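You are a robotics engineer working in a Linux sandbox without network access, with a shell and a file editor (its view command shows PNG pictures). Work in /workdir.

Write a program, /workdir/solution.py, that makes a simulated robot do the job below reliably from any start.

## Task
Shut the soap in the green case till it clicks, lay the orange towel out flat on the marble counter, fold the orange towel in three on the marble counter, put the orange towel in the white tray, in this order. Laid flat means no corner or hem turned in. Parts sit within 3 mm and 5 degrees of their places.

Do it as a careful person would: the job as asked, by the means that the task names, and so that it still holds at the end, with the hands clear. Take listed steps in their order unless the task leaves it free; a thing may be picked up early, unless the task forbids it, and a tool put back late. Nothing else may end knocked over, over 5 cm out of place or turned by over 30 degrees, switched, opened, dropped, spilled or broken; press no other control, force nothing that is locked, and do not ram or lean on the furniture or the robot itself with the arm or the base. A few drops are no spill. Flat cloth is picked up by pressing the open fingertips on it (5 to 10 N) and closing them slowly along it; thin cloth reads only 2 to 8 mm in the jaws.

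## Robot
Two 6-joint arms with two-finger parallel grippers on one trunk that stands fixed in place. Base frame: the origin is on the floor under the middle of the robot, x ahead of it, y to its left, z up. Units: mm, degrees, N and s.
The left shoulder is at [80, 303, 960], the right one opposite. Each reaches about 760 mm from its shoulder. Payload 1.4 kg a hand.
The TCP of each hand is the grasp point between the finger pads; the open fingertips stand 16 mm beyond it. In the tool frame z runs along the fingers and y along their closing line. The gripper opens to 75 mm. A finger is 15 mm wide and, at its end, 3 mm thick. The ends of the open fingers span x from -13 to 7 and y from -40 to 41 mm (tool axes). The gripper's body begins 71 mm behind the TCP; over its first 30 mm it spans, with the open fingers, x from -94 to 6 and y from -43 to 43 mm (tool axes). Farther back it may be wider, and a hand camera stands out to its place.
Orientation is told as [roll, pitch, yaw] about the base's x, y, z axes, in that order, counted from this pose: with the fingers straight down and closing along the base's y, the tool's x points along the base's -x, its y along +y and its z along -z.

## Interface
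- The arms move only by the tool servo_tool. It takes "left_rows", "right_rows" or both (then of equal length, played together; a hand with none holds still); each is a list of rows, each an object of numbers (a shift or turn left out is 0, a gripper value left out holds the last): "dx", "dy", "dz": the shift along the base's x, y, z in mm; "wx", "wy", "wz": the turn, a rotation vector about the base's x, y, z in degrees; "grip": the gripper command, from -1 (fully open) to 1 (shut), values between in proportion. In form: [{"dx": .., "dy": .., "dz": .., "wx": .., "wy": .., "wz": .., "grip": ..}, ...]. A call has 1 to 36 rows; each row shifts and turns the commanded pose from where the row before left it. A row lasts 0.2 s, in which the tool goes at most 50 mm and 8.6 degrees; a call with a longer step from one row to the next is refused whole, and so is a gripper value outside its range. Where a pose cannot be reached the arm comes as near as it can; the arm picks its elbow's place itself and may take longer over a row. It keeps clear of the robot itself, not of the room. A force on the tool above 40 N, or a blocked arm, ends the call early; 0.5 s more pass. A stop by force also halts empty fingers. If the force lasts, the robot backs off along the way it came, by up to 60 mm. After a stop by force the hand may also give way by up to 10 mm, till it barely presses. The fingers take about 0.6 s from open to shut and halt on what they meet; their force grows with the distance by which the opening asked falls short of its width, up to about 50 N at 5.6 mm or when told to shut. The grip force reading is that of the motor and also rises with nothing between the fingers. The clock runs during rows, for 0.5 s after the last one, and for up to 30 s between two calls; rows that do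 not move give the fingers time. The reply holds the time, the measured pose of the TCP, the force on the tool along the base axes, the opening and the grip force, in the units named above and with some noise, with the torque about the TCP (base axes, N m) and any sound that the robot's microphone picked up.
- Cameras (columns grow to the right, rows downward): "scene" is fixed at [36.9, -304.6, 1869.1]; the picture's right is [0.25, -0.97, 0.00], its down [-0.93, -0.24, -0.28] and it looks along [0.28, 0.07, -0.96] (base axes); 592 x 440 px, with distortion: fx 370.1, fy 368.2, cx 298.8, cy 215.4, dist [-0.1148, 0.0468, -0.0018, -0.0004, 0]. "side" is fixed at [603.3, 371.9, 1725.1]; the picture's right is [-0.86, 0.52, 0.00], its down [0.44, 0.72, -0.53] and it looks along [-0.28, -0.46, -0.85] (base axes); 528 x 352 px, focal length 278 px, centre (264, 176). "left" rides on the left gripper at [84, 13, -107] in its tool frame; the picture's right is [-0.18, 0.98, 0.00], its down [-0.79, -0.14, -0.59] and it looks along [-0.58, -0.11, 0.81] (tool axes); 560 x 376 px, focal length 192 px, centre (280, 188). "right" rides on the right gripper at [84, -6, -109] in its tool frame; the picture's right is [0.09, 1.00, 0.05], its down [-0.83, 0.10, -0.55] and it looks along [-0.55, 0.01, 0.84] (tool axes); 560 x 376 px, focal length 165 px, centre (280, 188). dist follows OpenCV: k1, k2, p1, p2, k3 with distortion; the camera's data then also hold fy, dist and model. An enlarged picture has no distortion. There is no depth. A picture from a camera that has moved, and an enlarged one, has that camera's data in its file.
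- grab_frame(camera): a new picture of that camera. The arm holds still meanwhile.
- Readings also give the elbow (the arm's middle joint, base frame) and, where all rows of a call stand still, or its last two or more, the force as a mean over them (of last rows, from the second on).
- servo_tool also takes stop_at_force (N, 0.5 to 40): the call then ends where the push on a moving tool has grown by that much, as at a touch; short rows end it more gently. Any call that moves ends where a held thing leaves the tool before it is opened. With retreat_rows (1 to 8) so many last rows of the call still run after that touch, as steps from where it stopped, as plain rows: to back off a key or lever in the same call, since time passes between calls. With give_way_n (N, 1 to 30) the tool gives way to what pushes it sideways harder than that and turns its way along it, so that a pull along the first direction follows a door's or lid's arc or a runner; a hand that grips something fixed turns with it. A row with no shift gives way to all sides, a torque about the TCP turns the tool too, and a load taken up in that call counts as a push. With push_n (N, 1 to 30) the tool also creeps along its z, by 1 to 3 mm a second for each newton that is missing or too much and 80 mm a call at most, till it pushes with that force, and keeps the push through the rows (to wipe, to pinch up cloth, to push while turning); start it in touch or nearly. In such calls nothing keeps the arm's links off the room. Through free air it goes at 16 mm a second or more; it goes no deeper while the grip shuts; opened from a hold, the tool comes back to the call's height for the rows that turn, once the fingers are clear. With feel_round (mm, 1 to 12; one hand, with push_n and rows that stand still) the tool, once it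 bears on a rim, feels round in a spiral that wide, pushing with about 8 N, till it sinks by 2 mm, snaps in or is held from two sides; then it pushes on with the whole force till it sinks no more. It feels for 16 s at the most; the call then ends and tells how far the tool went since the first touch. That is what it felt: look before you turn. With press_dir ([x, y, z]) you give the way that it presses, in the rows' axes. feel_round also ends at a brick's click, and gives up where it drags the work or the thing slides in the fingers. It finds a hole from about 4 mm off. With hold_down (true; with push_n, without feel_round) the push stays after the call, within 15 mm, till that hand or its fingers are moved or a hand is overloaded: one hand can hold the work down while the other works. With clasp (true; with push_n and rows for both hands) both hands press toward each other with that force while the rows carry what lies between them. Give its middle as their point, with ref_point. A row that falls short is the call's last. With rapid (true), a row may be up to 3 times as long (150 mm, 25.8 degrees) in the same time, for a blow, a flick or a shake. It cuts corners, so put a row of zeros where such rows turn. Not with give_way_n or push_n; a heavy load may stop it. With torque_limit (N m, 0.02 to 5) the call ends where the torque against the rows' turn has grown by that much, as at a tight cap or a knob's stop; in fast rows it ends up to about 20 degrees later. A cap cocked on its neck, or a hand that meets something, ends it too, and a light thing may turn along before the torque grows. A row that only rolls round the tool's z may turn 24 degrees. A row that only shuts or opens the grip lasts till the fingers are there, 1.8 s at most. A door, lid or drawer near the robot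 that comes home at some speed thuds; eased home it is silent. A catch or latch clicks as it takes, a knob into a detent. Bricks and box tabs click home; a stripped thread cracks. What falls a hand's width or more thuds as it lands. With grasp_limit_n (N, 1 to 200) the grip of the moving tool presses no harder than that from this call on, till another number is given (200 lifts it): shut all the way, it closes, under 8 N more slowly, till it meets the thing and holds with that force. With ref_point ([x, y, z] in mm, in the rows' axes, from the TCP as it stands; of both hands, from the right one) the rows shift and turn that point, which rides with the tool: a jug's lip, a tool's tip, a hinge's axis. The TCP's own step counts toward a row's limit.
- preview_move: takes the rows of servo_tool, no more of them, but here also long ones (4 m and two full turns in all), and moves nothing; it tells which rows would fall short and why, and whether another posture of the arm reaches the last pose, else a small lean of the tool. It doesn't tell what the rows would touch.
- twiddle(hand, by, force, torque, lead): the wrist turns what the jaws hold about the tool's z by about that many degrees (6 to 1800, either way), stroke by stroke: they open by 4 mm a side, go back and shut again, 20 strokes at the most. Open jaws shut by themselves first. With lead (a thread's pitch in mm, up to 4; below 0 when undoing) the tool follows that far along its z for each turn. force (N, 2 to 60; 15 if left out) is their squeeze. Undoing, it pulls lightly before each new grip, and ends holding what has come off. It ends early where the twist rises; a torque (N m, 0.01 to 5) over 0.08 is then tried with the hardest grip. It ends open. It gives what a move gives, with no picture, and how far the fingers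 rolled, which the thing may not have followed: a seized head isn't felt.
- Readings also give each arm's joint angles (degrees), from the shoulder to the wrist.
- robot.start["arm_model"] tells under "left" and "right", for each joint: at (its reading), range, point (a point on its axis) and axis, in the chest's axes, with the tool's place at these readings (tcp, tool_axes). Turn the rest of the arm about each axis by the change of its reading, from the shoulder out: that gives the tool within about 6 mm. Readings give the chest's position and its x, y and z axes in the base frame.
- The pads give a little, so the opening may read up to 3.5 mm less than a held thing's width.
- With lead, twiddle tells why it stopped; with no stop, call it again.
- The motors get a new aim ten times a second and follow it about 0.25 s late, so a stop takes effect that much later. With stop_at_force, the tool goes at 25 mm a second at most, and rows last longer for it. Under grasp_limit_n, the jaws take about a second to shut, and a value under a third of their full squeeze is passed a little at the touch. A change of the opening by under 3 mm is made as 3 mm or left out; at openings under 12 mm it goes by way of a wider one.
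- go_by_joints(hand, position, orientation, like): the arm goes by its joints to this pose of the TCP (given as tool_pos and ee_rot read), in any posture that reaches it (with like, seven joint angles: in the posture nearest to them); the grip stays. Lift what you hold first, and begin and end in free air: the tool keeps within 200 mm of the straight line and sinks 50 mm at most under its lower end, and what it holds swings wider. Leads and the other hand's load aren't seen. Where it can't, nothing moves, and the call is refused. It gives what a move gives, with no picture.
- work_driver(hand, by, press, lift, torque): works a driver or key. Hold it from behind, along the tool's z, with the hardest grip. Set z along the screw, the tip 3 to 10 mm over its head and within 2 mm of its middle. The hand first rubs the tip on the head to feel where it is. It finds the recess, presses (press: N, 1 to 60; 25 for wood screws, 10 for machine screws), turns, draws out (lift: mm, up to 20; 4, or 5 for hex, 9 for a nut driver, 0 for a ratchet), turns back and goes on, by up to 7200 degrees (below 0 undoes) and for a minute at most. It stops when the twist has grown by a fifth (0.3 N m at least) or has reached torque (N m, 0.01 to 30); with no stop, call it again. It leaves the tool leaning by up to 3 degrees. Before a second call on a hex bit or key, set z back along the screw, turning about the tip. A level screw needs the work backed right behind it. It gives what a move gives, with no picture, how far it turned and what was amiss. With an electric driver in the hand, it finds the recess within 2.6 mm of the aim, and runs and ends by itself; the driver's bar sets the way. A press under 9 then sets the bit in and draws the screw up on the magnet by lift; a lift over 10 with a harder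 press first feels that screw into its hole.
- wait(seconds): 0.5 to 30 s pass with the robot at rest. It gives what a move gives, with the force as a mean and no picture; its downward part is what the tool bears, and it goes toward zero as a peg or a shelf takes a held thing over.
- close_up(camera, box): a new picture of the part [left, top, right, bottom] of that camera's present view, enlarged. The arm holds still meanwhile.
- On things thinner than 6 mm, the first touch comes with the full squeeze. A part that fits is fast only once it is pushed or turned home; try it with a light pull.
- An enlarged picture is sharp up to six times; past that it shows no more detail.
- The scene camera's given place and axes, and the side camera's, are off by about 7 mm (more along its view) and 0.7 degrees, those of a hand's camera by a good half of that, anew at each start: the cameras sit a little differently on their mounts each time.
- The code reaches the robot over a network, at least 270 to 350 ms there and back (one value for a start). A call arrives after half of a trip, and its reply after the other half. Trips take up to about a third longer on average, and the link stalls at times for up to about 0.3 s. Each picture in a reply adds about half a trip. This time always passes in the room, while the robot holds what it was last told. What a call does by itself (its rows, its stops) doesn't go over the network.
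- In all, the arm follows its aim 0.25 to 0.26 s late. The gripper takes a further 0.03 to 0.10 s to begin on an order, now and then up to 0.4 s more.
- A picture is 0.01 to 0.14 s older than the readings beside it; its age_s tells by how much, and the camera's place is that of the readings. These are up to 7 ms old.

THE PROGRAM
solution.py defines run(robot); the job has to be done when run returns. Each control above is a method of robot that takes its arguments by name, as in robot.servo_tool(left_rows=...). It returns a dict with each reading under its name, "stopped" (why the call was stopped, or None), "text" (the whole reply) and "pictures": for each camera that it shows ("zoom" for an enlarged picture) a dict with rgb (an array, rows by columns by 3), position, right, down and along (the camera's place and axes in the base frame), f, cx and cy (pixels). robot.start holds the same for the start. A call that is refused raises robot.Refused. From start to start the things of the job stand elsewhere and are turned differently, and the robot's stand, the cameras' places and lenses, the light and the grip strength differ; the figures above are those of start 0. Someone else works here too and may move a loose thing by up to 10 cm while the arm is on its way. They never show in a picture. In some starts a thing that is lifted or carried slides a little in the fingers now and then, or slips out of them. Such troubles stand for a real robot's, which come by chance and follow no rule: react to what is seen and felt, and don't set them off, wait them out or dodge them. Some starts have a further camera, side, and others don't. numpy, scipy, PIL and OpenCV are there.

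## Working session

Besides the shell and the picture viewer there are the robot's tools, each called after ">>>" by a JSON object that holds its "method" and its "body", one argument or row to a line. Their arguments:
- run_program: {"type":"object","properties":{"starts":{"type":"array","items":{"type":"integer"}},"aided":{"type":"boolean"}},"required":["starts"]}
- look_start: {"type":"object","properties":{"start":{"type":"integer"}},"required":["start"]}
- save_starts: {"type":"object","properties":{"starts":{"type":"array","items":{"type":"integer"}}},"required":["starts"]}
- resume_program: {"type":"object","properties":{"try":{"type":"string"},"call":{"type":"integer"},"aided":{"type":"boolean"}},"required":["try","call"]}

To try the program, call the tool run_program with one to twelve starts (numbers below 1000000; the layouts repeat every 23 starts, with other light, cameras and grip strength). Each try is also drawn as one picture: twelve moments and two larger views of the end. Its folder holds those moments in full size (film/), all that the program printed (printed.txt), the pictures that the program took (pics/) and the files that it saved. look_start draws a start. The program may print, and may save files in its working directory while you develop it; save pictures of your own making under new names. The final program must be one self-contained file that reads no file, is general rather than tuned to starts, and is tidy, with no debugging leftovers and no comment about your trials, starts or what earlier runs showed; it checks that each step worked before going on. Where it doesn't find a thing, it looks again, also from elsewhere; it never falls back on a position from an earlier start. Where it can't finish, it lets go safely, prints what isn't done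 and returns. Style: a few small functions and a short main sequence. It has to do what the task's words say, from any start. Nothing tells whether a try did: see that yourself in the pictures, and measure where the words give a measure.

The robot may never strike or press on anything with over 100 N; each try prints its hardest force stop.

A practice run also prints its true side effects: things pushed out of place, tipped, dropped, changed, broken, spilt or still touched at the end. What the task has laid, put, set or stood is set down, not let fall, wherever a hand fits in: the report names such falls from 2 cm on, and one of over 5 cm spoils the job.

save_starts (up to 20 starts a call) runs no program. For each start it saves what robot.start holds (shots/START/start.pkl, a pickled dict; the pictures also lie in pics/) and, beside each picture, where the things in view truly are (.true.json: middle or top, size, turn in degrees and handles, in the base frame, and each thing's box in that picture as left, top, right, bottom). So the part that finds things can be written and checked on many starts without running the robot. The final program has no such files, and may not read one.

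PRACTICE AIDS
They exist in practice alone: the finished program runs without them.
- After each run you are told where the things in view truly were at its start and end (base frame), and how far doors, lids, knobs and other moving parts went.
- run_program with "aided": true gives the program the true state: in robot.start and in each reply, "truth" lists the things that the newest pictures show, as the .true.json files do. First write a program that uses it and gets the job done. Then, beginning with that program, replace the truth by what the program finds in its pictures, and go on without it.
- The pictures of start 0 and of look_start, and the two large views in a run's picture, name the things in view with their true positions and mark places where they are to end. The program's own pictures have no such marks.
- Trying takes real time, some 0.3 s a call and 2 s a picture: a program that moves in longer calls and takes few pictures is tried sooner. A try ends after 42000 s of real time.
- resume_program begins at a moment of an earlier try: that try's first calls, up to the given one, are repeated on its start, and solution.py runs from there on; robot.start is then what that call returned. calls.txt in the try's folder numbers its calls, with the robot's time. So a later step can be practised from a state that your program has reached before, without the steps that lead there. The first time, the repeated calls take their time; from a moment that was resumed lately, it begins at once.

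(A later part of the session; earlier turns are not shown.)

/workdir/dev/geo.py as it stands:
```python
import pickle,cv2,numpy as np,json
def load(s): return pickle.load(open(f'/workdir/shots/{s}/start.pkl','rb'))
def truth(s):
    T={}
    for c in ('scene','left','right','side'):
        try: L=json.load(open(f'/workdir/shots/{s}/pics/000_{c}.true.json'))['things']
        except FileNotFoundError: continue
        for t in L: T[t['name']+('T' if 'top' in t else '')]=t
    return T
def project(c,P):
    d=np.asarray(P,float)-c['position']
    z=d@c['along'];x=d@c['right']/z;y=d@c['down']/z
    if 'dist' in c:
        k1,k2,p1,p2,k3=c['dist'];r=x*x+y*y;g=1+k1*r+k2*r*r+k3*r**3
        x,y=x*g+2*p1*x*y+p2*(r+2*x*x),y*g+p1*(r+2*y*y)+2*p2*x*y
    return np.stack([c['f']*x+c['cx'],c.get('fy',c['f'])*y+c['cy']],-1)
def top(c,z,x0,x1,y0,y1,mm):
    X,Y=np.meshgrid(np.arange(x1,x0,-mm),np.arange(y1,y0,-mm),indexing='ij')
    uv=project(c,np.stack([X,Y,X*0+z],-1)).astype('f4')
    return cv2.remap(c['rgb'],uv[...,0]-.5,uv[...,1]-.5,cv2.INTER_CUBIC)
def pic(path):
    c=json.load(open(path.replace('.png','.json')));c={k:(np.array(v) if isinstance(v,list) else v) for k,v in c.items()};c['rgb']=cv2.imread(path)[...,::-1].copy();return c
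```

```bash
cd /workdir && cat src/d_towel.py src/e_fold.py
```

```text
from c_counter import *


# ---------------------------------------------------------------- the towel

Corner = namedtuple("Corner", "flaw place inward angle")
Oblong = namedtuple("Oblong", "middle yaw deep wide gap")
Pinch = namedtuple("Pinch", "flaw hand corner tip yaw lean opening turn")


def cloth_corners(view):
    """The corners of the towel's outline, the cleanest right angles first."""
    edge = ndimage.gaussian_filter1d(outline(view.towel), 1.0, axis=0, mode="wrap")
    run = np.r_[0, np.cumsum(np.linalg.norm(np.diff(edge, axis=0), axis=1))]
    edge = view.place(np.column_stack([np.interp(np.arange(0, run[-1], 1 / view.step), run, c) for c in edge.T]))
    chord = np.linalg.norm(np.roll(edge, 14, 0) - np.roll(edge, -14, 0), axis=1)
    creases = ndimage.gaussian_gradient_magnitude(np.log(view.rgb[..., 1] + 6), 1.5)
    inner, corners = grown(view.towel, -5), []
    for i in np.flatnonzero((chord < 25) & (chord == ndimage.minimum_filter1d(chord, 21, mode="wrap"))):
        legs = [edge[(i + way * np.arange(3, 26)) % len(edge)] for way in (1, -1)]
        ways = [unit(leg[-6:].mean(0) - leg[:6].mean(0)) for leg in legs]
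        inward = unit(ways[0] + ways[1])
        near = inner & (np.linalg.norm(view.points - edge[i] - 25 * inward, axis=-1) < 20)
        if view.towel[np.linalg.norm(view.points - edge[i] - 8 * inward, axis=-1) < 2].sum() < 5 or near.sum() < 100:
            continue
        bow = sum(np.std(np.cross(leg - leg[0], way)[:, 2]) for leg, way in zip(legs, ways))
        angle = np.degrees(np.arccos(ways[0] @ ways[1]))
        flaw = abs(angle - 90) / 20 + bow / 1.5 + np.percentile(creases[near], 95) / 0.06
        corners.append(Corner(flaw, edge[i], heading(inward), angle))
    return sorted(corners, key=lambda corner: corner.flaw)


def towel_end(view, start):
    """The end of the towel that lies farthest from start, as a Corner."""
    points = view.points[view.towel]
    place = points[np.argmax(np.linalg.norm(points - start, axis=1))]
    near = points[np.linalg.norm(points - place, axis=1) < 55]
    return Corner(1.5, place, heading(near.mean(0) - place), 360 * len(near) * view.step**2 / (np.pi * 55**2))


def hidden_hem(view, start, end):
    """The share of the best nearly straight line between two corners along which no hem shows."""
    along, across = np.meshgrid(np.linspace(0.04, 0.96, 70), np.arange(-50.0, 51), indexing="ij")
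    places = start + along[..., None] * (end - start) + across[..., None] * unit(np.cross(UP, end - start))
    tones = sample(blur(np.log(view.rgb[..., 1] + 6), 0.8), view.pixel(places))
    costs = np.clip(1.3 - np.abs(np.gradient(tones, axis=1)) / 0.04, 0, 1)
    costs[[0, -1]] += np.maximum(np.abs(across[0]) - 14, 0)
    total, bend = costs[0], 0.04 * np.subtract.outer(across[0], across[0])**2
    for cost in costs[1:]:
        total = cost + (total + bend).min(1)
    return total.min() / len(costs)


def crowding(counter, tip, yaw, lean):
    """Whether the fingers, or the camera of a leaning hand, would come down on another thing."""
    ahead, aside, _ = ((counter.things - counter.local(tip)) @ rot(UP * (yaw - counter.yaw))).T
    return np.any((np.abs(aside) < 44) & (ahead < 45 - lean / 2) & (ahead > (-170 if lean > 25 else -15)))


def least_lean(counter, hand, tip, yaw):
    """How far a hand turned to this yaw has to lean to set both fingertips down at tip; None if it cannot."""
    for lean in range(0, 41, 5):
        if min(hand.slack(tip + UP * rise, tool_axes(yaw, lean)) for rise in (-10, 60)) > 2:
            return None if crowding(counter, tip, yaw, lean) else lean
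    return None


def plan_pinch(counter, hand, corner, turn, goal):
    """The best Pinch at a corner that leaves the wrist room to turn it so far on the way to goal, or None."""
    tip, pointed, options = corner.place + 33 * toward(corner.inward), corner.angle < 75, []
    for yaw in heading(tip - hand.root) + np.arange(-110, 111, 10):
        lean, facing = least_lean(counter, hand, tip, yaw), np.cos(np.radians(yaw - corner.inward))
        if lean is not None:
            flaw = (1 - facing**2) * (4.0 if pointed else 1.5) + 0.3 * max(facing, 0) + lean / 40
            flaw += max(abs(yaw + turn - heading(goal - hand.root)) - 105, 0) / 40
            options.append(Pinch(flaw, hand, corner, tip, yaw, lean, 64 if pointed else 56, turn))
    return min(options, key=lambda option: option.flaw, default=None)


def press(counter, hand, tip, axes, opening):
    """Sets the open fingertips down on the cloth."""
    rows = hand.travel(tip + 60 * UP, axes, 70)
    hand.play([rows[0] | grip_row(opening)] + rows[1:])
    hand.sight(counter.view)
    hand.move(tip + 25 * UP, axes, 100)
    hand.settle(2.5, 2)
    hand.move(tip - 2 * UP, speed=50)
    DBG("press", hand, tip)


def pinch(counter, plan):
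    """Presses the open fingertips on the cloth and shuts them along it; tells whether they hold it."""
    hand = plan.hand
    press(counter, hand, plan.tip, tool_axes(plan.yaw, plan.lean), plan.opening)
    if not hand.play([grip_row(plan.opening * share) for share in (0.75, 0.5, 0.25, 0)], grasp_limit_n=200):
        hand.play([grip_row(0)])
    DBG("shut", hand)
    return hand.width() > 2.4


def carry_rows(hand, tips, yaw):
    """Rows through these places of the fingertips, turning to upright at this yaw on the way."""
    start = hand.goal[1]
    tilt = unit(np.cross(-UP, start[:, 2])) * np.degrees(np.arccos(min(-start[2, 2], 1)))
    first = hand.aim[0] + wrapped(heading((rot(-tilt) @ start)[:, 1]) - 90 - hand.aim[0])
    reach = heading(tips[-1] - hand.root)
    last = reach + np.clip((first if yaw is None else yaw) - reach, -112, 112)
    return hand.through([hand.joints(tip, hand.leaning(tip, rot(tilt * (1 - s)) @ tool_axes(first + (last - first) * s)))
                         for tip, s in zip(tips, np.arange(1, len(tips) + 1) / len(tips))])


def carry(hands, *stations, yaws=None, speed=150.0):
    """Moves the fingertips of these hands in step through stations, each of which has a place for every hand."""
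    rows = [[] for _ in hands]
    for tips in stations:
        count = 1 + int(max(np.linalg.norm(tip - hand.goal[0]) for hand, tip in zip(hands, tips)) / (0.2 * speed))
        for hand, tip, yaw, own in zip(hands, tips, yaws or [None, None], rows):
            own += carry_rows(hand, np.linspace(hand.goal[0], tip, max(count, 18 if yaws else 1) + 1)[1:], yaw)
    return together(hands, rows)


def let_go(hands):
    together(hands, [[grip_row(58)]] * len(hands))
    carry(hands, [hand.goal[0] + 90 * UP for hand in hands])


def put_down(counter, hands):
    """Lowers whatever the hands still hold onto the clear stretch, and lets go."""
    for hand in sorted(hands, key=lambda hand: 1 < hand.width() < 20):
        depth, side, height = counter.local(hand.goal[0])
        if 1 < hand.width() < 20 and height > 40:
            side = np.clip(side, counter.span[1] - 450, counter.span[1] - 150)
            carry([hand], [counter.at(110, side, height)])
            carry([hand], [counter.at(110, side + np.sign(hand.root[1]) * 80, 20)])
        let_go([hand])
        park([hand])


def trail(counter, hand):
    """The way along which this hand can trail the hanging towel onto the counter, or None."""
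    high = counter.span[1]
    for back in (540, 500, 460, 420):
        way = [counter.at(100, high - back, 450), counter.at(100, high - back + 100, 370), counter.at(100, high - 150, 45),
               counter.at(100, high - 65, 20)]
        if all(hand.slack(tip, hand.leaning(tip, tool_axes(heading(tip - hand.root)))) > 0 for tip in way):
            return way if np.linalg.norm((way[-1] - hand.root)[:2]) < 660 else None
    return None


def draw_out(counter, plan):
    """Lifts the towel by one corner and trails it along the counter; returns where that corner is put down."""
    hand, way, yaw = plan.hand, trail(counter, plan.hand), plan.yaw + plan.turn
    if pinch(counter, plan) and carry([hand], [plan.tip + 150 * UP]) and carry([hand], way[:1], yaws=[yaw]):
        DBG("snap", "hang", way[0] - 220 * UP)
        if carry([hand], way[1:2], way[2:3], speed=240) and carry([hand], way[3:], yaws=[yaw - 90]):
            let_go([hand])
            return way[-1:]
    put_down(counter, [hand])
    return []


def stretch(counter, plans):
    """Lifts two pinched corners and parts them till the cloth between is taut; returns half their distance."""
    hands, yaws, least = [plan.hand for plan in plans], [plan.yaw + plan.turn for plan in plans], np.inf
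    for half in np.arange(np.linalg.norm(plans[0].tip - plans[1].tip) / 2 - 20, 225, 8):
        if not carry(hands, [counter.at(100, counter.middle + side, 280) for side in (half, -half)], yaws=yaws):
            return None
        lag = 2 * half - np.linalg.norm(hands[0].pose()[0] - hands[1].pose()[0])
        least, yaws = min(least, lag), None
        DBG("say", "  |", round(2 * half), round(lag))
        if lag > least + 12:
            return half - (lag - least - 5) / 2
    return half


def spread(counter, plans, toward_robot):
    """Stretches the towel between two corners and lays it down; returns where these are put down."""
    hands, far = [plan.hand for plan in plans], counter.far
    lifted = all(pinch(counter, plan) for plan in plans) and carry(hands, [hand.goal[0] + 100 * UP for hand in hands])
    half = lifted and stretch(counter, plans)
    if half:
        sides = min(counter.middle, counter.span[1] - 65 - half) + np.array([half, -half])
        roots = [counter.local(hand.root) for hand in hands]
        nearest = max(root[0] + np.sqrt(max(150**2 - (side - root[1])**2, 0)) for root, side in zip(roots, sides))
        farthest = [max(root[0] + np.sqrt(max(630**2 - (side - root[1])**2, 0)), 60) for root, side in zip(roots, sides)]
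        if toward_robot:
            way, farthest = [(far - 5, 260), (far - 5, 225), (far - 65, 185), (far - 190, 50), (far - 220, 20)], [far, far]
        else:
            way = (max(nearest, -40), 250), (max(nearest, -40), 170), (far - 100, 50), (far - 30, 20)
        stations = [[counter.at(min(depth, limit), side, height) for side, limit in zip(sides, farthest)]
                    for depth, height in way]
        DBG("snap", "hang", counter.at(100, sides.mean(), 130))
        if carry(hands, *stations[:2]) and carry(hands, *stations[2:], speed=200):
            carry(hands, [tip - 18 * UP for tip in stations[-1]], speed=60)
            let_go(hands)
            return stations[-1]
    put_down(counter, hands)
    return []


def lies_behind(left, right):
    """Whether the cloth runs away from the robot at the cleaner of these two corners."""
    return np.cross(right.place - left.place, toward(min(left, right, key=lambda corner: corner.flaw).inward))[2] > 0


def plan_pair(counter, hands, corners, inward):
    """Pinches for both hands at two corners that are to be turned till they point inward by this angle, or None."""
    plans = [plan_pinch(counter, hand, corner, wrapped(counter.yaw - sign * inward - corner.inward),
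                        counter.at(100, counter.middle + sign * 165))
             for hand, corner, sign in zip(hands, corners, (1, -1))]
    return plans if all(plans) else None


def hem_pair(counter, hands, corners):
    """Pinches at the two ends of a long hem that lies free, or None."""
    options = []
    for left in corners:
        for right in corners:
            way, flaws = right.place - left.place, sorted([left.flaw, right.flaw])
            if abs(np.linalg.norm(way) - LENGTH + 25) < 50 and way[1] < -150 and flaws[0] < 1.2 and flaws[1] < 1.6:
                hidden = hidden_hem(counter.view, left.place, right.place)
                DBG("say", "  pair", np.round([np.linalg.norm(way), 100 * hidden]))
                plans = hidden < 0.2 and plan_pair(counter, hands, (left, right), 45 if lies_behind(left, right) else 135)
                if plans:
                    options.append((sum(flaws) + 5 * hidden + 0.3 * (plans[0].flaw + plans[1].flaw), plans))
    return min(options, key=lambda option: option[0], default=(0, None))[1]


def rectangle(counter):
    """The Oblong that the towel's outline makes; its gap is how far the cloth stays from the worst corner."""
    view = counter.view
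    points = view.points[view.towel]
    angle = counter.yaw + wrapped(cv2.minAreaRect(outline(view.towel))[2] - counter.yaw, 90)
    local = (points - points.mean(0)) @ rot(UP * angle)
    size = np.sqrt(12) * local.std(0)
    gap = max((size.sum() / 2 - (local @ [a, b, 0]).max()) / np.sqrt(2) for a in (1, -1) for b in (1, -1))
    return Oblong(points.mean(0), angle, size[0], size[1], gap)


def slide(counter, hand, spot, shift, opening=75, turn=0.0):
    """Presses on a thing at a spot and slides it over the counter, turning it on the way."""
    yaw = heading(spot - hand.root) - turn / 3
    for lean in range(5, 66, 5):
        poses = (spot, tool_axes(yaw, lean)), (spot + shift + 5 * unit(shift) - 2 * UP, tool_axes(yaw + turn, lean))
        if all(hand.slack(tip + rise * UP, axes) > 5 for tip, axes in poses for rise in (-10, 60)):
            break
    press(counter, hand, *poses[0], opening)
    hand.move(*poses[1], speed=50)
    DBG("true", hand, "slid")
    carry([hand], [hand.goal[0] + 90 * UP])


def lay_out(counter, hands):
    """Works at the towel until it lies flat."""
    held, smoothed = [], False
    for _ in range(9):
        park(hands)
        corners, shape = cloth_corners(counter.look()), rectangle(counter)
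        ends = [towel_end(counter.view, counter.at(100, counter.middle - 400))]
        ends.append(towel_end(counter.view, ends[0].place))
        for tip in held:
            for i in np.flatnonzero([np.linalg.norm(corner.place - tip) < 70 for corner in corners])[:1]:
                corners[i] = corners[i]._replace(flaw=min(corners[i].flaw, 1.5))
        DBG("look", counter, corners)
        DBG("say", "  rect", counter.local(shape.middle), np.array(shape[1:]))
        if _ == 8:
            raise Failed("the towel does not lie flat")
        if shape.gap < 14 and shape.deep > WIDTH - 35 and shape.wide > LENGTH - 20:
            lack = counter.far - counter.local(shape.middle)[0] - shape.deep / 2
            if lack > 12 and not smoothed:
                away, smoothed = toward(shape.yaw), True
                spot = shape.middle + (shape.deep / 2 - 25) * away
                slide(counter, nearest(hands, spot), spot, lack * away)
                continue
            if shape.deep * shape.wide > 0.97 * LENGTH * WIDTH:
                return
        smoothed = False
        pair = hem_pair(counter, hands, corners)
        if pair:
            held = spread(counter, pair, lies_behind(*[plan.corner for plan in pair]))
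            continue
        pair = len(held) == 1 and np.linalg.norm(ends[0].place - ends[1].place) > 350 and plan_pair(counter, hands, ends, 90)
        if pair:
            held = spread(counter, pair, False)
            continue
        if len(held) == 1:
            corners.append(ends[1]._replace(flaw=0))
        plans = [plan_pinch(counter, hand, corner, wrapped(counter.yaw - corner.inward) + lap, trail(counter, hand)[0])
                 for hand in hands if trail(counter, hand) for corner in corners for lap in (-360, 0, 360)
                 if all(np.linalg.norm(corner.place - tip) > 70 for tip in held)]
        plan = min(filter(None, plans), key=lambda plan: plan.corner.flaw + 0.4 * plan.flaw)
        held = draw_out(counter, plan)
from d_towel import *


def turn_over(counter, hands, spot, goal):
    """Pinches the cloth between a spot and the hem behind it, and lays that spot face down at goal."""
    hand = min(hands, key=lambda hand: max(np.linalg.norm(place - hand.root) for place in (spot, goal)))
    way, radius = toward(heading(goal - spot)), np.linalg.norm(goal - spot) / 2
    yaw = counter.yaw + wrapped(heading(way) + 90 - counter.yaw, 180)
    lean = least_lean(counter, hand, spot - 22 * way, yaw)
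    press(counter, hand, spot - 22 * way, tool_axes(yaw, lean), 46)
    rows = hand.line(spot - 2 * UP, speed=20)
    hand.play([row | grip_row(width) for row, width in zip(rows, np.linspace(40, 0, len(rows)))] + [grip_row(0)])
    DBG("shut", hand)
    DBG("where", hand)
    postures = []
    for share in np.arange(1, 21) / 20:
        tip = spot + share * (goal - spot) + 0.65 * radius * np.sin(np.pi * share) * UP
        axes = rot(np.cross(UP, way) * 55 * share) @ tool_axes(yaw, lean)
        postures.append(hand.joints(tip, hand.leaning(tip, axes)))
    for part in np.split(np.array(postures), 4):
        hand.play(hand.through(part))
        DBG("where", hand)
    DBG("snap", "fold", goal, 200)
    hand.play([grip_row(36)])
    DBG("where", hand)
    hand.move(hand.goal[0] + 40 * way + 40 * UP, speed=100)
    carry([hand], [hand.goal[0] + 50 * UP])
    return True


def farthest(view, direction):
    points = view.points[view.towel]
    return points[np.argmax(points @ direction)]


def fold(counter, hands):
    for turn, bare, height in ((-90, LENGTH / 3 + 17, 35), (90, 4, 45)):
        shape = rectangle(counter)
        way, away = toward(shape.yaw + turn), toward(shape.yaw)
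        corner = shape.middle - shape.wide / 2 * way - shape.deep / 2 * away
        turn_over(counter, hands, corner + 40 * way + 15 * away, corner + (shape.wide - bare - 50) * way + 5 * away + height * UP)
        park(hands)
        view = counter.look()
        DBG("look", counter, [])
        near, far = farthest(view, way - away), farthest(view, way + away)
        way, away = toward(heading(far - near) + turn), unit(far - near)
        loose = towel_end(view, far + 2000 * way)
        turn_over(counter, hands, loose.place + 42 * toward(loose.inward), far - (bare + 42) * way - 26 * away + height * UP)
        park(hands)
        counter.look()
        DBG("look", counter, [])
        DBG("say", "  rect", counter.local(rectangle(counter).middle), np.array(rectangle(counter)[1:]))


# ---------------------------------------------------------------- the tray

TRAY = np.array([305.0, 205.0, 25.0])


def find_tray(counter):
    """The middle of the tray's floor and the heading of its long side: a plain white oblong with a sharp rim."""
    view = TopView(counter.at(190, counter.span[1] + 270, TRAY[2]), 400, 2.0)
    view.add(counter.robot.grab_frame(camera="scene")["pictures"]["scene"])
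    bright, red, yellow = shades(view.rgb, view.seen & (counter.local(view.points)[..., 0] > 0))
    warm = red + yellow
    veined = blur(np.abs(blur(warm, 1) - blur(warm, 4)), 2)
    plain = (view.seen & (bright > -0.4) & (warm > -0.25)) * np.clip(0.5 - 10 * warm, 0, 1) / (1 + (veined / 0.008)**2)
    grid, (long, short), options = np.mgrid[-290:290:2, -290:290:2, :1][..., 0], (TRAY[:2] / 4).astype(int), []
    for yaw in counter.yaw + np.arange(-30.0, 31):
        places = view.points.mean((0, 1)) + np.moveaxis(grid, 0, -1) @ rot(-UP * yaw)
        pixels, rims = view.pixel(places), []
        for axis, half, length in ((0, long, 2 * short), (1, short, 2 * long)):
            steps = [np.gradient(sample(tone, pixels), axis=axis).clip(-0.03, 0.03) for tone in (bright, warm)]
            line = blur(sum(np.abs(ndimage.uniform_filter1d(step, length - 24, 1 - axis)) for step in steps), 1)
            rims += [np.roll(line, half, axis), np.roll(line, -half, axis)]
        inside = ndimage.uniform_filter(sample(plain, pixels), (2 * long - 12, 2 * short - 12), mode="constant")
        scores = np.mean(np.sqrt(rims), 0)**2 * inside
        options.append((scores.max(), yaw, places.reshape(-1, 3)[scores.argmax()]))
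    score, yaw, middle = max(options, key=lambda option: option[0])
    DBG("say", "tray", middle, yaw, score)
    return (middle - (TRAY[2] - 4) * UP, yaw) if score > 0.012 else None


def put_in_tray(counter, hands):
    shape, (goal, goal_yaw) = rectangle(counter), find_tray(counter)
    hand, tip, away = hands[0], shape.middle - 72 * toward(shape.yaw) + 6 * UP, toward(goal_yaw)
    lean = least_lean(counter, hand, tip, shape.yaw - 90)
    pinch(counter, Pinch(0, hand, None, tip, shape.yaw - 90, lean, 70, 0))
    carry([hand], [tip + 50 * away + 110 * UP], [tip + 90 * away + 260 * UP])
    DBG("snap", "up", tip + 130 * UP, 200)
    DBG("where", hand)
    carry([hand], [goal + 20 * away + 260 * UP], yaws=[goal_yaw - 90])
    carry([hand], [goal + 90 * away + 195 * UP], speed=80)
    DBG("where", hand)
    carry([hand], [goal + 50 * away + 150 * UP], [goal - 30 * away + 80 * UP], speed=120)
    DBG("snap", "down", goal, 200)
    DBG("where", hand)
    carry([hand], [goal - 50 * away + 30 * UP], [goal - 50 * away + 16 * UP], speed=60)
    DBG("where", hand)
    hand.play([grip_row(75)])
    carry([hand], [hand.goal[0] + 90 * UP - 20 * away])
    park(hands)
    DBG("snap", "end", goal, 200)
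    DBG("where", hand)
```

```bash
cd /workdir && cat dev/harness.py dev/hooks.py dev/dg.sh dev/pick.py; ls dev runs | head -150 | tr '\n' ' '
```

```text
import sys; sys.path[:0]=['/workdir/dev','/workdir/src']
from f_soap import *
from hooks import wrap
def setup(robot):
    H=L,R=Hand(robot,'left'),Hand(robot,'right');together(H,[[grip_row(75)]]*2);park(H)
    C=Counter(robot);C.look()
    ys=C.span[1]-45
    if robot.start['time_s']>5:
        import pickle,dbg
        C.span,C.middle,C.far,C.things,C.origin,C.yaw,C.axes,hs=pickle.load(open('/workdir/dev/cal%d.pkl'%dbg.startno(),'rb'))
        for h,x in zip(H,hs): h.error,h.doubt,h.mount=x;h.resync()
        C.look()
        return C,H
    for h,y in((L,ys-50),(R,ys-240)):
        h.calibrate(C,C.at(70,y)) or print('CAL FAILED')
        park([h])
    import pickle,dbg
    pickle.dump((C.span,C.middle,C.far,C.things,C.origin,C.yaw,C.axes,[(h.error,h.doubt,h.mount) for h in H]),open('cal.pkl','wb'))
    return C,H
@wrap
def run(robot):
    C,H=setup(robot);shut_soap(C,H)
import numpy as np,pickle,sys,traceback
import dbg
S={'n':0}
def DBG(what,*a):
    if what=='variant': return dbg.startno()%2
    if what=='press':
        h,tip=a;p,R=h.pose();print('  pinch',h.side,'at',S['C'].local(tip)[:2].round(),'yaw',round((h.yaw()+180)%360-180),'lean',round(np.degrees(np.arccos(-h.goal[1][2,2]*.99999))),'err',p-tip,h.reply[h.side+'_contact_force'][2],end=' ')
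        if S.get('oc') is not None: d=np.linalg.norm((S['oc']-tip)[:,:2],axis=1);print('c%d %.0f'%(d.argmin(),d.min()),end=' ')
        dbg.hsnap(h,'press '+h.side)
    if what=='where':
        t=dbg.things(S['robot'].grab_frame(camera='scene')).get('orange towel');C=S['C']
        print('   tip',C.local(a[0].pose()[0]).astype(int),*(C.local(np.array(t['own_corners'])).astype(int) if t else []))
    if what=='say': print(*a)
    if what=='stopped' and len(a)>1: open('short.txt','a').write(a[0]['text']+repr(a[1])+'\n')
    if what=='stopped': print('stopped:',(a[0]['stopped'] or '')[:75],[l for l in a[0]['text'].split('\n') if 'out of reach' in l])
    if what=='shut': print('w',a[0].width())
    if what=='snap': print();dbg.snap(S['robot'],*a)
    if what=='look':
        C,cs=a[:2];S['C']=C;v=C.view;t=dbg.things(S['robot'].grab_frame(camera='scene')).get('orange towel');S['n']+=1
        dbg.draw(v,'look %s'%(t and t['lies_open']),cs,*a[2:]);S['oc']=t and np.array(t['own_corners'])
        print('LOOK d%d'%dbg._n[0],v.towel.sum(),*([t['lies_open'],t['top_z'],C.local(S['oc']).astype(int).tolist()] if t else []))
        S.setdefault('open',[]).append(t and t['lies_open']);S['t']=t
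        pickle.dump((v.rgb.astype('u1'),v.origin,C.origin,C.yaw,t),open('look%02d.pkl'%S['n'],'wb'))
def wrap(fn):
    def run(robot):
        S['robot']=robot;out=sys.stdout;sys.stdout=open('log.txt','w',buffering=1);msg=''
        if robot.start['time_s']>1:
            st=dict(robot.wait(seconds=.5));st['pictures']={c:robot.grab_frame(camera=c)['pictures'][c] for c in ('scene','left','right','side')};robot.start=st
        try: fn(robot)
        except Exception as e: traceback.print_exc(file=sys.stdout);msg=repr(e)
        sys.stdout=out;print(S.get('open'),S.get('say',''),msg)
    return run
_DBG=DBG
def DBG(what,*a):
    if what=='fit':
        import cv2
        cam,guess,cover,ch,px,edges,seen,scale,share=a;im=cam['rgb'].copy();n={22:'soap',18:'case',20:'lid'}[guess.shape.size[2]]
        for p,s,e in zip(px,seen,edges): cv2.circle(im,tuple((p*16).astype(int)),8,(255,255,0) if s and np.linalg.norm(p-e)<1.2*scale else (255,0,0),-1,cv2.LINE_AA,4)
        S['fit']=im;S['edges']=edges[seen&(np.linalg.norm(px-edges,axis=1)<2*scale)];S['scale']=scale;S['ch']=ch;S['share']=share
        if 'robot' in S:
            print(' ',n,'%.0f %.0f %d%% t%d %d'%(*ch[:3],np.hypot(*ch[3:5]),100*share),end=';');dbg._n[0]+=1;cv2.imwrite('d%02d.png'%dbg._n[0],im[...,::-1])
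            pickle.dump((cam,guess.shape.size,guess.foot,guess.axes,cover and (cover.shape.size,cover.foot,cover.axes)),open('ref%02d.pkl'%dbg._n[0],'wb'))
        return
    if what=='parts':
        C,v,parts,board=a;S['C']=C;T=dbg.things(S['robot'].grab_frame(camera='scene'));S['n']+=1
        import cv2;from f_soap import surface
        pickle.dump((v.rgb.astype('u1'),v.origin,C.origin,C.yaw,T),open('parts%02d.pkl'%S['n'],'wb'))
        import copy;v=copy.copy(v);v.rgb=v.rgb.copy()
        for p in filter(None,[board,*parts.values()]): cv2.polylines(v.rgb,[cv2.convexHull(v.pixel(p.foot+surface(p.shape)@p.axes.T).round().astype('i4'))],True,{22:(255,0,0),18:(0,0,255),20:(255,0,255),6:(0,0,0)}[p.shape.size[2]],1)
        dbg.draw(v,'parts');return
    if what=='inspect':
        import cv2;from a_arm import rotvec
        h,p,q,sh=a;print('  i',{22:'soap',18:'case',20:'lid'}.get(p.shape.size[2]),(q.foot-p.foot)[:2].round(),round(sh,2),end=' ');dbg._n[0]+=1;cv2.imwrite('d%02d.png'%dbg._n[0],S['fit'][...,::-1])
        pickle.dump((S['cam'],h.pose(),p.shape.size,p.foot,p.axes),open('fit%02d.pkl'%dbg._n[0],'wb'));return
    if what=='joints':
        from a_arm import arm_joints,rotvec
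        h=a[0];q=arm_joints(*h.reading());p,R=h.forward(q);W=np.r_[h.reply[h.side+'_contact_force'],h.reply[h.side+'_torque']]
        tau=np.array([np.r_[(h.forward(q+d)[0]-p)*.0573,rotvec(h.forward(q+d)[1]@R.T)]@W for d in np.eye(6)]);print('  dq',q-arm_joints(*h.sent),'tau',tau);return
    if what=='tries': return S.get('tries',10)
    if what=='sight': print(*a,file=open('sight.txt','a'));return len(a)==1 and print('ns',end=' ')
    if what=='near':
        import cv2;from f_soap import placed,raised,CASE
        h,p=a;tip,ax=h.pose();c=raised(p,-13);cam=h.picture((placed(c)-tip)@ax,30);dbg._n[0]+=1;cv2.imwrite('d%02d.png'%dbg._n[0],cam['rgb'][...,::-1])
        pickle.dump((cam,h.pose(),c.shape.size,c.foot,c.axes),open('near%02d.pkl'%dbg._n[0],'wb'));return
    if what=='offset': return a[0]._replace(foot=a[0].foot+a[0].axes@S.get('offset',[0,0,0])) if a[1].size[2]==20 else a[0]
    if what=='true':
        from a_arm import rot,UP,wrapped
        h=a[0];r=S['robot'].grab_frame(camera=h.side);T=dbg.things(r);c=T.get('green soap case') or S.get('case');S['case']=c
        print('  ',a[1],dbg.extra(h.reply) or '',end=' ');sg=1 if not c or rot(UP*(c['yaw']+90))[:,0]@h.goal[1][:,0]<0 else np.array([-1,-1,1])
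        for n in('soap case lid','small soap cake'):
            t=T.get(n)
            if t and c and np.linalg.norm(np.subtract(t['centre'],c['centre'])[:2])<40: print(n[-4:],np.subtract(t['centre'],c['centre'])@rot(UP*(c['yaw']+90))*sg,wrapped(t['yaw']-c['yaw'],180),t['tilt'],end=' ');break
        print(*(['case',c and (c['centre'],c['yaw'],c['tilt'])] if a[1] in('slid','pushed','squeezed') else []),*([T['soap case lid']['centre'],T['soap case lid']['yaw']] if a[1]=='slid' and 'soap case lid' in T else []));return
    return _DBG(what,*a)
#!/bin/bash
# digest: dg.sh RUN [starts]   (env: X = extra grep -v pattern, N = max lines per start)
for d in /workdir/runs/$1_start${2:-*}; do echo "== ${d##*/}"; grep -vE "^  sight|^$|^True|^  File|^    |^Traceback${X:+|$X}" $d/log.txt | awk '/^  \|/{printf "%s:%s ",$2,$3;next}{print}' | uniq | sed -E 's/ +/ /g; s/\.0\b//g; s/\[ /[/g; s/\. / /g; s/,//g' | cut -c1-${W:-170} | head -${N:-32}; done
import sys,cv2,numpy as np,glob
# pick.py height cols files...
h=int(sys.argv[1]);c=int(sys.argv[2]);ims=[cv2.imread(f) for a in sys.argv[3:] for f in sorted(glob.glob(a))];ims=[cv2.resize(i,(i.shape[1]*h//i.shape[0],h),interpolation=cv2.INTER_AREA) for i in ims]
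rows=[np.hstack(ims[i:i+c]) for i in range(0,len(ims),c)];w=max(r.shape[1] for r in rows)
cv2.imwrite('/workdir/v/a.png',np.vstack([np.pad(r,((0,0),(0,w-r.shape[1]),(0,0))) for r in rows]))
dev: __pycache__ cal13.pkl cal2.pkl cal5.pkl dbg.py dg.sh exp_flat1.py exp_flat2.py geo.py harness.py hooks.py lib.py looks.py mont.py pick.py sheet.py sheet2.py t1.py t10.py t11.py t12.py t13.py t14.py t15.py t16.py t17.py t18.py t19.py t2.py t20.py t21.py t22.py t23.py t24.py t3.py t4.py t5.py t6.py t7.py t8.py t9.py  runs: 003_start1 004_start1 005_start2 005_start5 005_start8 006_start22 006_start6 007_start1 008_start1 009_start1 010_start1 011_start1 012_start1 012_start12 012_start2 012_start8 013_start11 013_start20 013_start5 013_start9 014_start1 014_start2 014_start5 014_start8 015_start1 015_start11 015_start5 015_start9 016_start1 016_start2 016_start5 016_start8 017_start1 017_start12 017_start13 017_start14 017_start2 017_start5 017_start6 017_start9 018_start12 018_start13 018_start14 018_start2 019_start1 019_start12 019_start13 019_start14 019_start2 019_start5 020_start5 021_start5 022_start5 023_start1 023_start12 023_start13 023_start14 023_start2 023_start5 024_start12 024_start2 025_start12 025_start13 025_start2 026_start12 026_start13 026_start2 026_start5 027_start12 027_start2 027_start5 028_start12 028_start13 028_start5 029_start13 029_start2 029_start5 030_start13 031_start2 032_start2 033_start2 034_start2 035_start2 036_start5 037_start5 038_start11 038_start20 038_start5 039_start15 039_start22 039_start26 041_start22 041_start26 041_start27 042_start11 042_start22 042_start26 042_start5 043_start11 043_start19 043_start26 043_start6 044_start13 045_start11 045_start15 045_start26 
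```

View /workdir/start0/pics/000_scene.png

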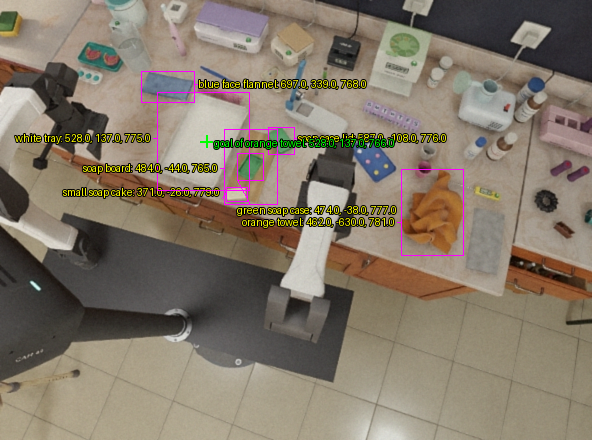

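```bash
cd /workdir && N=60 W=220 dev/dg.sh 046 40; ls runs/046_start40 runs/046_start40/film | tr '\n' ' '; cat dev/dbg.py; cat dev/t22.py
```

```text
== 046_start40
mount [-3.2 1.8 4.3] touch -2.8 -0.39
mount [-5.3 -3.2 4.3] touch 0.5 -0.17
part:0.043 part:0.033 part:0.056 part:0.055 ns pinch left at [137 181.] yaw -28 lean 55 err [2 0.6 19.6] 14.1 slid case ([698 133 790] 21 0) [745 60 788] 25
part:0.032 part:0.045 part:0.051 part:0.046 pinch left at [223 122.] yaw -31 lean 50 err [7.5 -0.5 16.3] 4.9 slid case ([687 122 790] 49 0) [751 55 788] 24
part:0.032 part:0.047 part:0.056 part:0.053 pinch left at [212 114.] yaw -23 lean 45 err [8.1 -0.9 17.3] 4.9 slid case ([707 140 790] 70 0) [759 51 788] 20
part:0.032 part:0.040 part:0.056 part:0.055 pinch left at [232 130.] yaw -16 lean 45 err [6.3 0.5 11.2] 3.7 slid case ([707 140 790] 69 0) [759 51 788] 20
part:0.032 part:0.039 part:0.056 part:0.056 pinch left at [233 130.] yaw -16 lean 45 err [7.2 -1.5 9.7] 5.8 slid case ([711 139 790] 69 0) [759 51 788] 20
part:0.032 part:0.037 part:0.057 part:0.056 pinch left at [237 127.] yaw -16 lean 50 err [7.1 -0.9 10.4] 3.5 slid case ([711 139 790] 69 0) [759 51 788] 20
part:0.032 part:0.037 part:0.057 part:0.056 pinch left at [237 127.] yaw -16 lean 50 err [3.7 -1.5 10.3] 3.5 slid case ([712 138 790] 69 0) [759 51 788] 20
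part:0.032 part:0.037 part:0.056 part:0.056 pinch left at [238 126.] yaw -16 lean 50 err [8.7 -1.3 11.1] 3.1 slid case ([712 138 790] 69 0) [759 51 788] 20
part:0.032 part:0.037 part:0.057 part:0.056 pinch left at [238 126.] yaw -16 lean 50 err [4.2 -1.3 10.9] 4.4 slid case ([712 138 790] 69 0) [759 51 788] 20
part:0.032 part:0.037 part:0.056 part:0.056 pinch left at [238 126.] yaw -16 lean 50 err [6.9 -0.9 11.3] 3.1 slid case ([712 138 790] 69 0) [759 51 788] 20
a_arm.Failed: the lid does not click shut
runs/046_start40: cal.pkl calls.txt d01.png d02.png d03.png d04.png d05.png d06.png d07.png d08.png d09.png d10.png d11.png d12.png d13.png d14.png d15.png d16.png d17.png d18.png d19.png d20.png film film.png log.txt parts01.pkl parts02.pkl parts03.pkl parts04.pkl parts05.pkl parts06.pkl parts07.pkl parts08.pkl parts09.pkl parts10.pkl pics printed.txt sight.txt solution.py  runs/046_start40/film: 00_0s.png 01_16s.png 02_39s.png 03_76s.png 04_106s.png 05_130s.png 06_161s.png 07_201s.png 08_239s.png 09_304s.png 10_365s.png 11_420s.png import numpy as np,cv2,pickle,time
from geo import project
np.set_printoptions(suppress=True,linewidth=200,precision=1)
def things(r):
    T={}
    for t in r.get('truth',[]): T[t['name']+('T' if 'top' in t else '')]=t
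    return T
def zoom(robot,P,mm,cam='scene',cams=None):
    c=(cams or robot.start['pictures'])[cam];u,v=project(c,P);h=mm*c['f']/np.linalg.norm(c['position']-P)
    H,W=c['rgb'].shape[:2]
    return robot.close_up(camera=cam,box=[float(max(0,u-h)),float(max(0,v-h)),float(min(W,u+h)),float(min(H,v+h))])
def extra(r): return {k:v for k,v in r.items() if not k.startswith(('left','right','chest','stopped')) and k not in('text','truth','pictures','time_s','arm_model') and v}
def log(a,tag=''):
    p,R=a.pose()
    print(tag,'t',a.reply['time_s'],'goal',a.goal[0],'err',p-a.goal[0],'F',a.reply.get(a.side+'_mean force',a.reply[a.side+'_contact_force']),'w',a.width(),extra(a.reply) or '')
def tw(r):
    t=things(r).get('orange towel')
    if t: print('   towel',np.array(t['own_corners']).astype(int).tolist(),t['lies_open'],t['top_z'])
    return t
import os
def startno(): return int(os.getcwd().split('start')[-1].split('_')[0])
class CF:
    def __init__(s,T):
        s.o=np.array(T['marble counterT']['top']);s.yaw=T['marble counterT']['yaw']+90;a=np.radians(s.yaw);s.R=np.array([[np.cos(a),-np.sin(a),0],[np.sin(a),np.cos(a),0],[0,0,1]])
    def __call__(s,x,y,z=0): return s.o+s.R@[x,y,z]
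    def inv(s,p): return (np.array(p)-s.o)@s.R
_n=[0]
def draw(view,tag,corners=(),poly=None):
    im=view.rgb.astype('u1').copy()
    if getattr(view,'towel',None) is not None:
        cs,_=cv2.findContours(view.towel.astype('u1'),cv2.RETR_EXTERNAL,cv2.CHAIN_APPROX_NONE)
    if poly is not None: cv2.polylines(im,[view.pixel(poly).round().astype('i4')],True,(0,120,0),1)
    im=np.ascontiguousarray(im.transpose(1,0,2)[::-1,::-1]);H,W=im.shape[:2]
    for c in corners:
        x,y=view.pixel(c[1]);p=(int(W-1-y),int(H-1-x));cv2.circle(im,p,4,(0,0,255),1);cv2.putText(im,'%.1f'%c[0],(p[0]+5,p[1]-5),0,.5,(0,0,255),1)
    cv2.putText(im,f'{startno()} {tag}',(5,20),0,.7,(0,0,0),2)
    _n[0]+=1;cv2.imwrite(f'd{_n[0]:02d}.png',im[...,::-1])
def snap(robot,tag,P=None,mm=330):
    cam='side' if 'side' in robot.start['pictures'] else 'scene'
    r=zoom(robot,P,mm,cam);im=r['pictures']['zoom']['rgb'].copy();cv2.putText(im,f'{startno()} {tag}',(5,20),0,.7,(0,0,0),2)
    _n[0]+=1;cv2.imwrite(f'd{_n[0]:02d}.png',im[...,::-1]);return r
def hsnap(h,tag,m=60):
    im=h.picture(np.array([[0,-30.,0],[0,30,0]]),m)['rgb'].copy();cv2.putText(im,f'{startno()} {tag}',(5,40),0,.7,(0,0,0),2)
    _n[0]+=1;cv2.imwrite(f'd{_n[0]:02d}.png',im[...,::-1])
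from t18 import *
for i in range(60):
    try: P,A=parts(i,i)
    except KeyError: continue
    if i>22 and i not in (25,26,27,29,38,40,41,45,48,58): continue
    o=f'{i:2d} rob {A.inv(np.zeros(3))[:2].astype(int)} '
    for p in P:
        h=min(H,key=lambda h:np.linalg.norm(p.foot-h.root));d=(p.foot-h.root)[:2]
        o+='| %4d %4d %3d  %s r%d a%3d '%(*A.inv(p.foot)[:2],wrapped(heading(p.axes[:,0])-A.yaw,180),h.side[0],np.linalg.norm(d),wrapped(heading(p.axes[:,0])-heading(d),180))
    print(o,'' if plan_transfer(H,P[2],P[1]) else 'X', '' if plan_transfer(H,P[0],P[1]) else 'S')
```

```bash
cd /workdir/dev && python t22.py; cd /workdir/runs/046_start40 && python /workdir/dev/pick.py 300 4 d01.png d02.png d03.png d04.png d05.png d06.png d07.png d08.png
```

```text
 0 rob [-495    0] | -123    0 -64  r r414 a 70 |  -19   -4 -10  r r489 a-46 |   97  -66  50  r r560 a 26   
 1 rob [-417 -102] | -105  -66 -13  l r337 a 36 |  -11  -41 -89  l r389 a-52 |  104  -85 -39  l r510 a -6   
 2 rob [-429 -241] |  -88  -25  75  l r276 a-88 |   -9  -36  67  l r355 a 81 |   78  -55  80  l r445 a-85   
 3 rob [-391   26] |  -66   -9 -88  r r386 a 48 |   -1  -49  51  r r412 a 17 |  128    0  24  l r548 a 60   
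 4 rob [-435  -16] |  -82   -3 -41  l r382 a  5 |   33  -27  82  l r484 a-59 |  107  -46  77  l r554 a-67   
 5 rob [-477 -160] | -110   13 -32  l r342 a-10 |  -19   -7 -82  l r434 a-61 |   75   -1 -72  l r523 a-56   
 6 rob [-538 -195] |  -91  -71  86  l r409 a-69 |  -19  -65  77  l r474 a-81 |  105   -2  34  l r577 a 44   
 7 rob [-456 -168] | -107  -48 -35  l r350 a -3 |  -17  -17  87  l r417 a-71 |   62  -62  86  l r508 a-71   
 8 rob [-495 -159] | -113  -71  13  l r349 a 48 |   -3  -15 -81  l r421 a-60 |   77  -61 -83  l r513 a-60   
 9 rob [-432  -75] |  -91  -32 -79  l r357 a-34 |  -11  -55   2  l r431 a 41 |   71   -4 -88  l r473 a-60   
10 rob [-440 -401] |  -89  -81  33  l r256 a 26 |  -11  -55 -73  l r336 a-82 |   94  -36 -79  l r444 a-88   
11 rob [-387 -157] | -100  -69  72  l r323 a-66 |  -24   -4  -7  l r351 a 18 |   91  -40  25  l r472 a 48   
12 rob [-514 -130] | -102  -72  42  l r397 a 78 |   -1  -18 -74  l r458 a-50 |   85  -10  74  l r537 a-87   
13 rob [-430 -207] | -110  -32 -10  l r267 a 16 |  -31  -19  79  l r335 a-82 |   67  -43  79  l r437 a-83   
14 rob [-465 -167] | -109  -15   6  l r299 a 33 |    9    0 -85  l r402 a-66 |  109  -66   8  l r520 a 29   
15 rob [-584  -74] | -115   -9  64  l r462 a-85 |   -9  -46  65  l r572 a-86 |  123   -1 -86  l r675 a-66  X S
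16 rob [-393 -143] |  -90  -19  86  l r285 a-56 |  -21   -8  79  l r337 a-72 |  126  -31 -74  l r480 a-51   
17 rob [-439 -235] |  -93  -55  86  l r289 a-70 |  -20    5  85  l r342 a-85 |   61  -87 -40  l r444 a-20   
18 rob [-489 -252] | -123  -51  68  l r337 a 85 |   14   -4  -3  l r462 a  3 |  119  -33  81  l r571 a 89  X 
19 rob [-448 -110] |  -95    3  56  l r322 a 89 |  -80  -92  22  l r394 a 66 |  102  -47 -57  l r518 a-30   
20 rob [-385 -141] |  -85  -85 -59  l r359 a-15 |  -28  -44 -65  l r378 a-31 |   92  -52  67  l r488 a-86   
21 rob [-423 -602] |  -92  -24  67  l r385 a 20 |  -11  -47 -88  l r430 a 55 |   87  -28 -10  l r523 a-41   
22 rob [-518 -326] |  -86  -60 -74  l r406 a-68 |    5  -11  81  l r495 a 79 |   85  -24 -76  l r576 a-75  X 
25 rob [-529 -241] |  -88  -25  75  l r374 a 87 |   -9  -36  67  l r453 a 78 |   78  -54  80  l r543 a-88  X 
26 rob [-590 -174] |  -66  -10 -88  l r467 a-71 |   -1  -50  51  l r542 a 69 |  128    0  24  l r654 a 34  X S
27 rob [-534  -15] |  -82   -2 -41  l r456 a -3 |   34  -26  82  l r566 a-65 |  108  -45  77  l r639 a-72  X S
29 rob [-538  -44] |  -91  -71  86  r r487 a 51 |  -19  -64  77  l r544 a-66 |  105   -2  34  l r621 a 58  X 
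38 rob [-535  -25] | -116  -10  64  l r449 a-76 |   -9  -46  65  r r552 a 34 |  121   -2 -86  l r647 a-60  X 
40 rob [-640 -136] |  -93  -55  86  l r512 a-69 |  -20    4  85  l r560 a-79 |   59  -88 -40  l r666 a-18  X S
41 rob [-539 -302] | -124  -51  68  l r374 a 75 |   13   -3  -3  l r508 a -2 |  119  -33  81  l r616 a 84  X 
45 rob [-568 -126] |  -87  -60 -74  l r512 a-46 |    4  -11  81  l r577 a-79 |   85  -24 -76  l r658 a-58  X S
48 rob [-579 -191] |  -88  -25  75  l r435 a-87 |   -9  -36  67  l r514 a 82 |   78  -54  80  l r603 a-84  X 
58 rob [-564 -179] | -102  -71  42  l r414 a 68 |   -2  -17 -74  l r488 a-58 |   84   -9  74  l r571 a 86  X 
```

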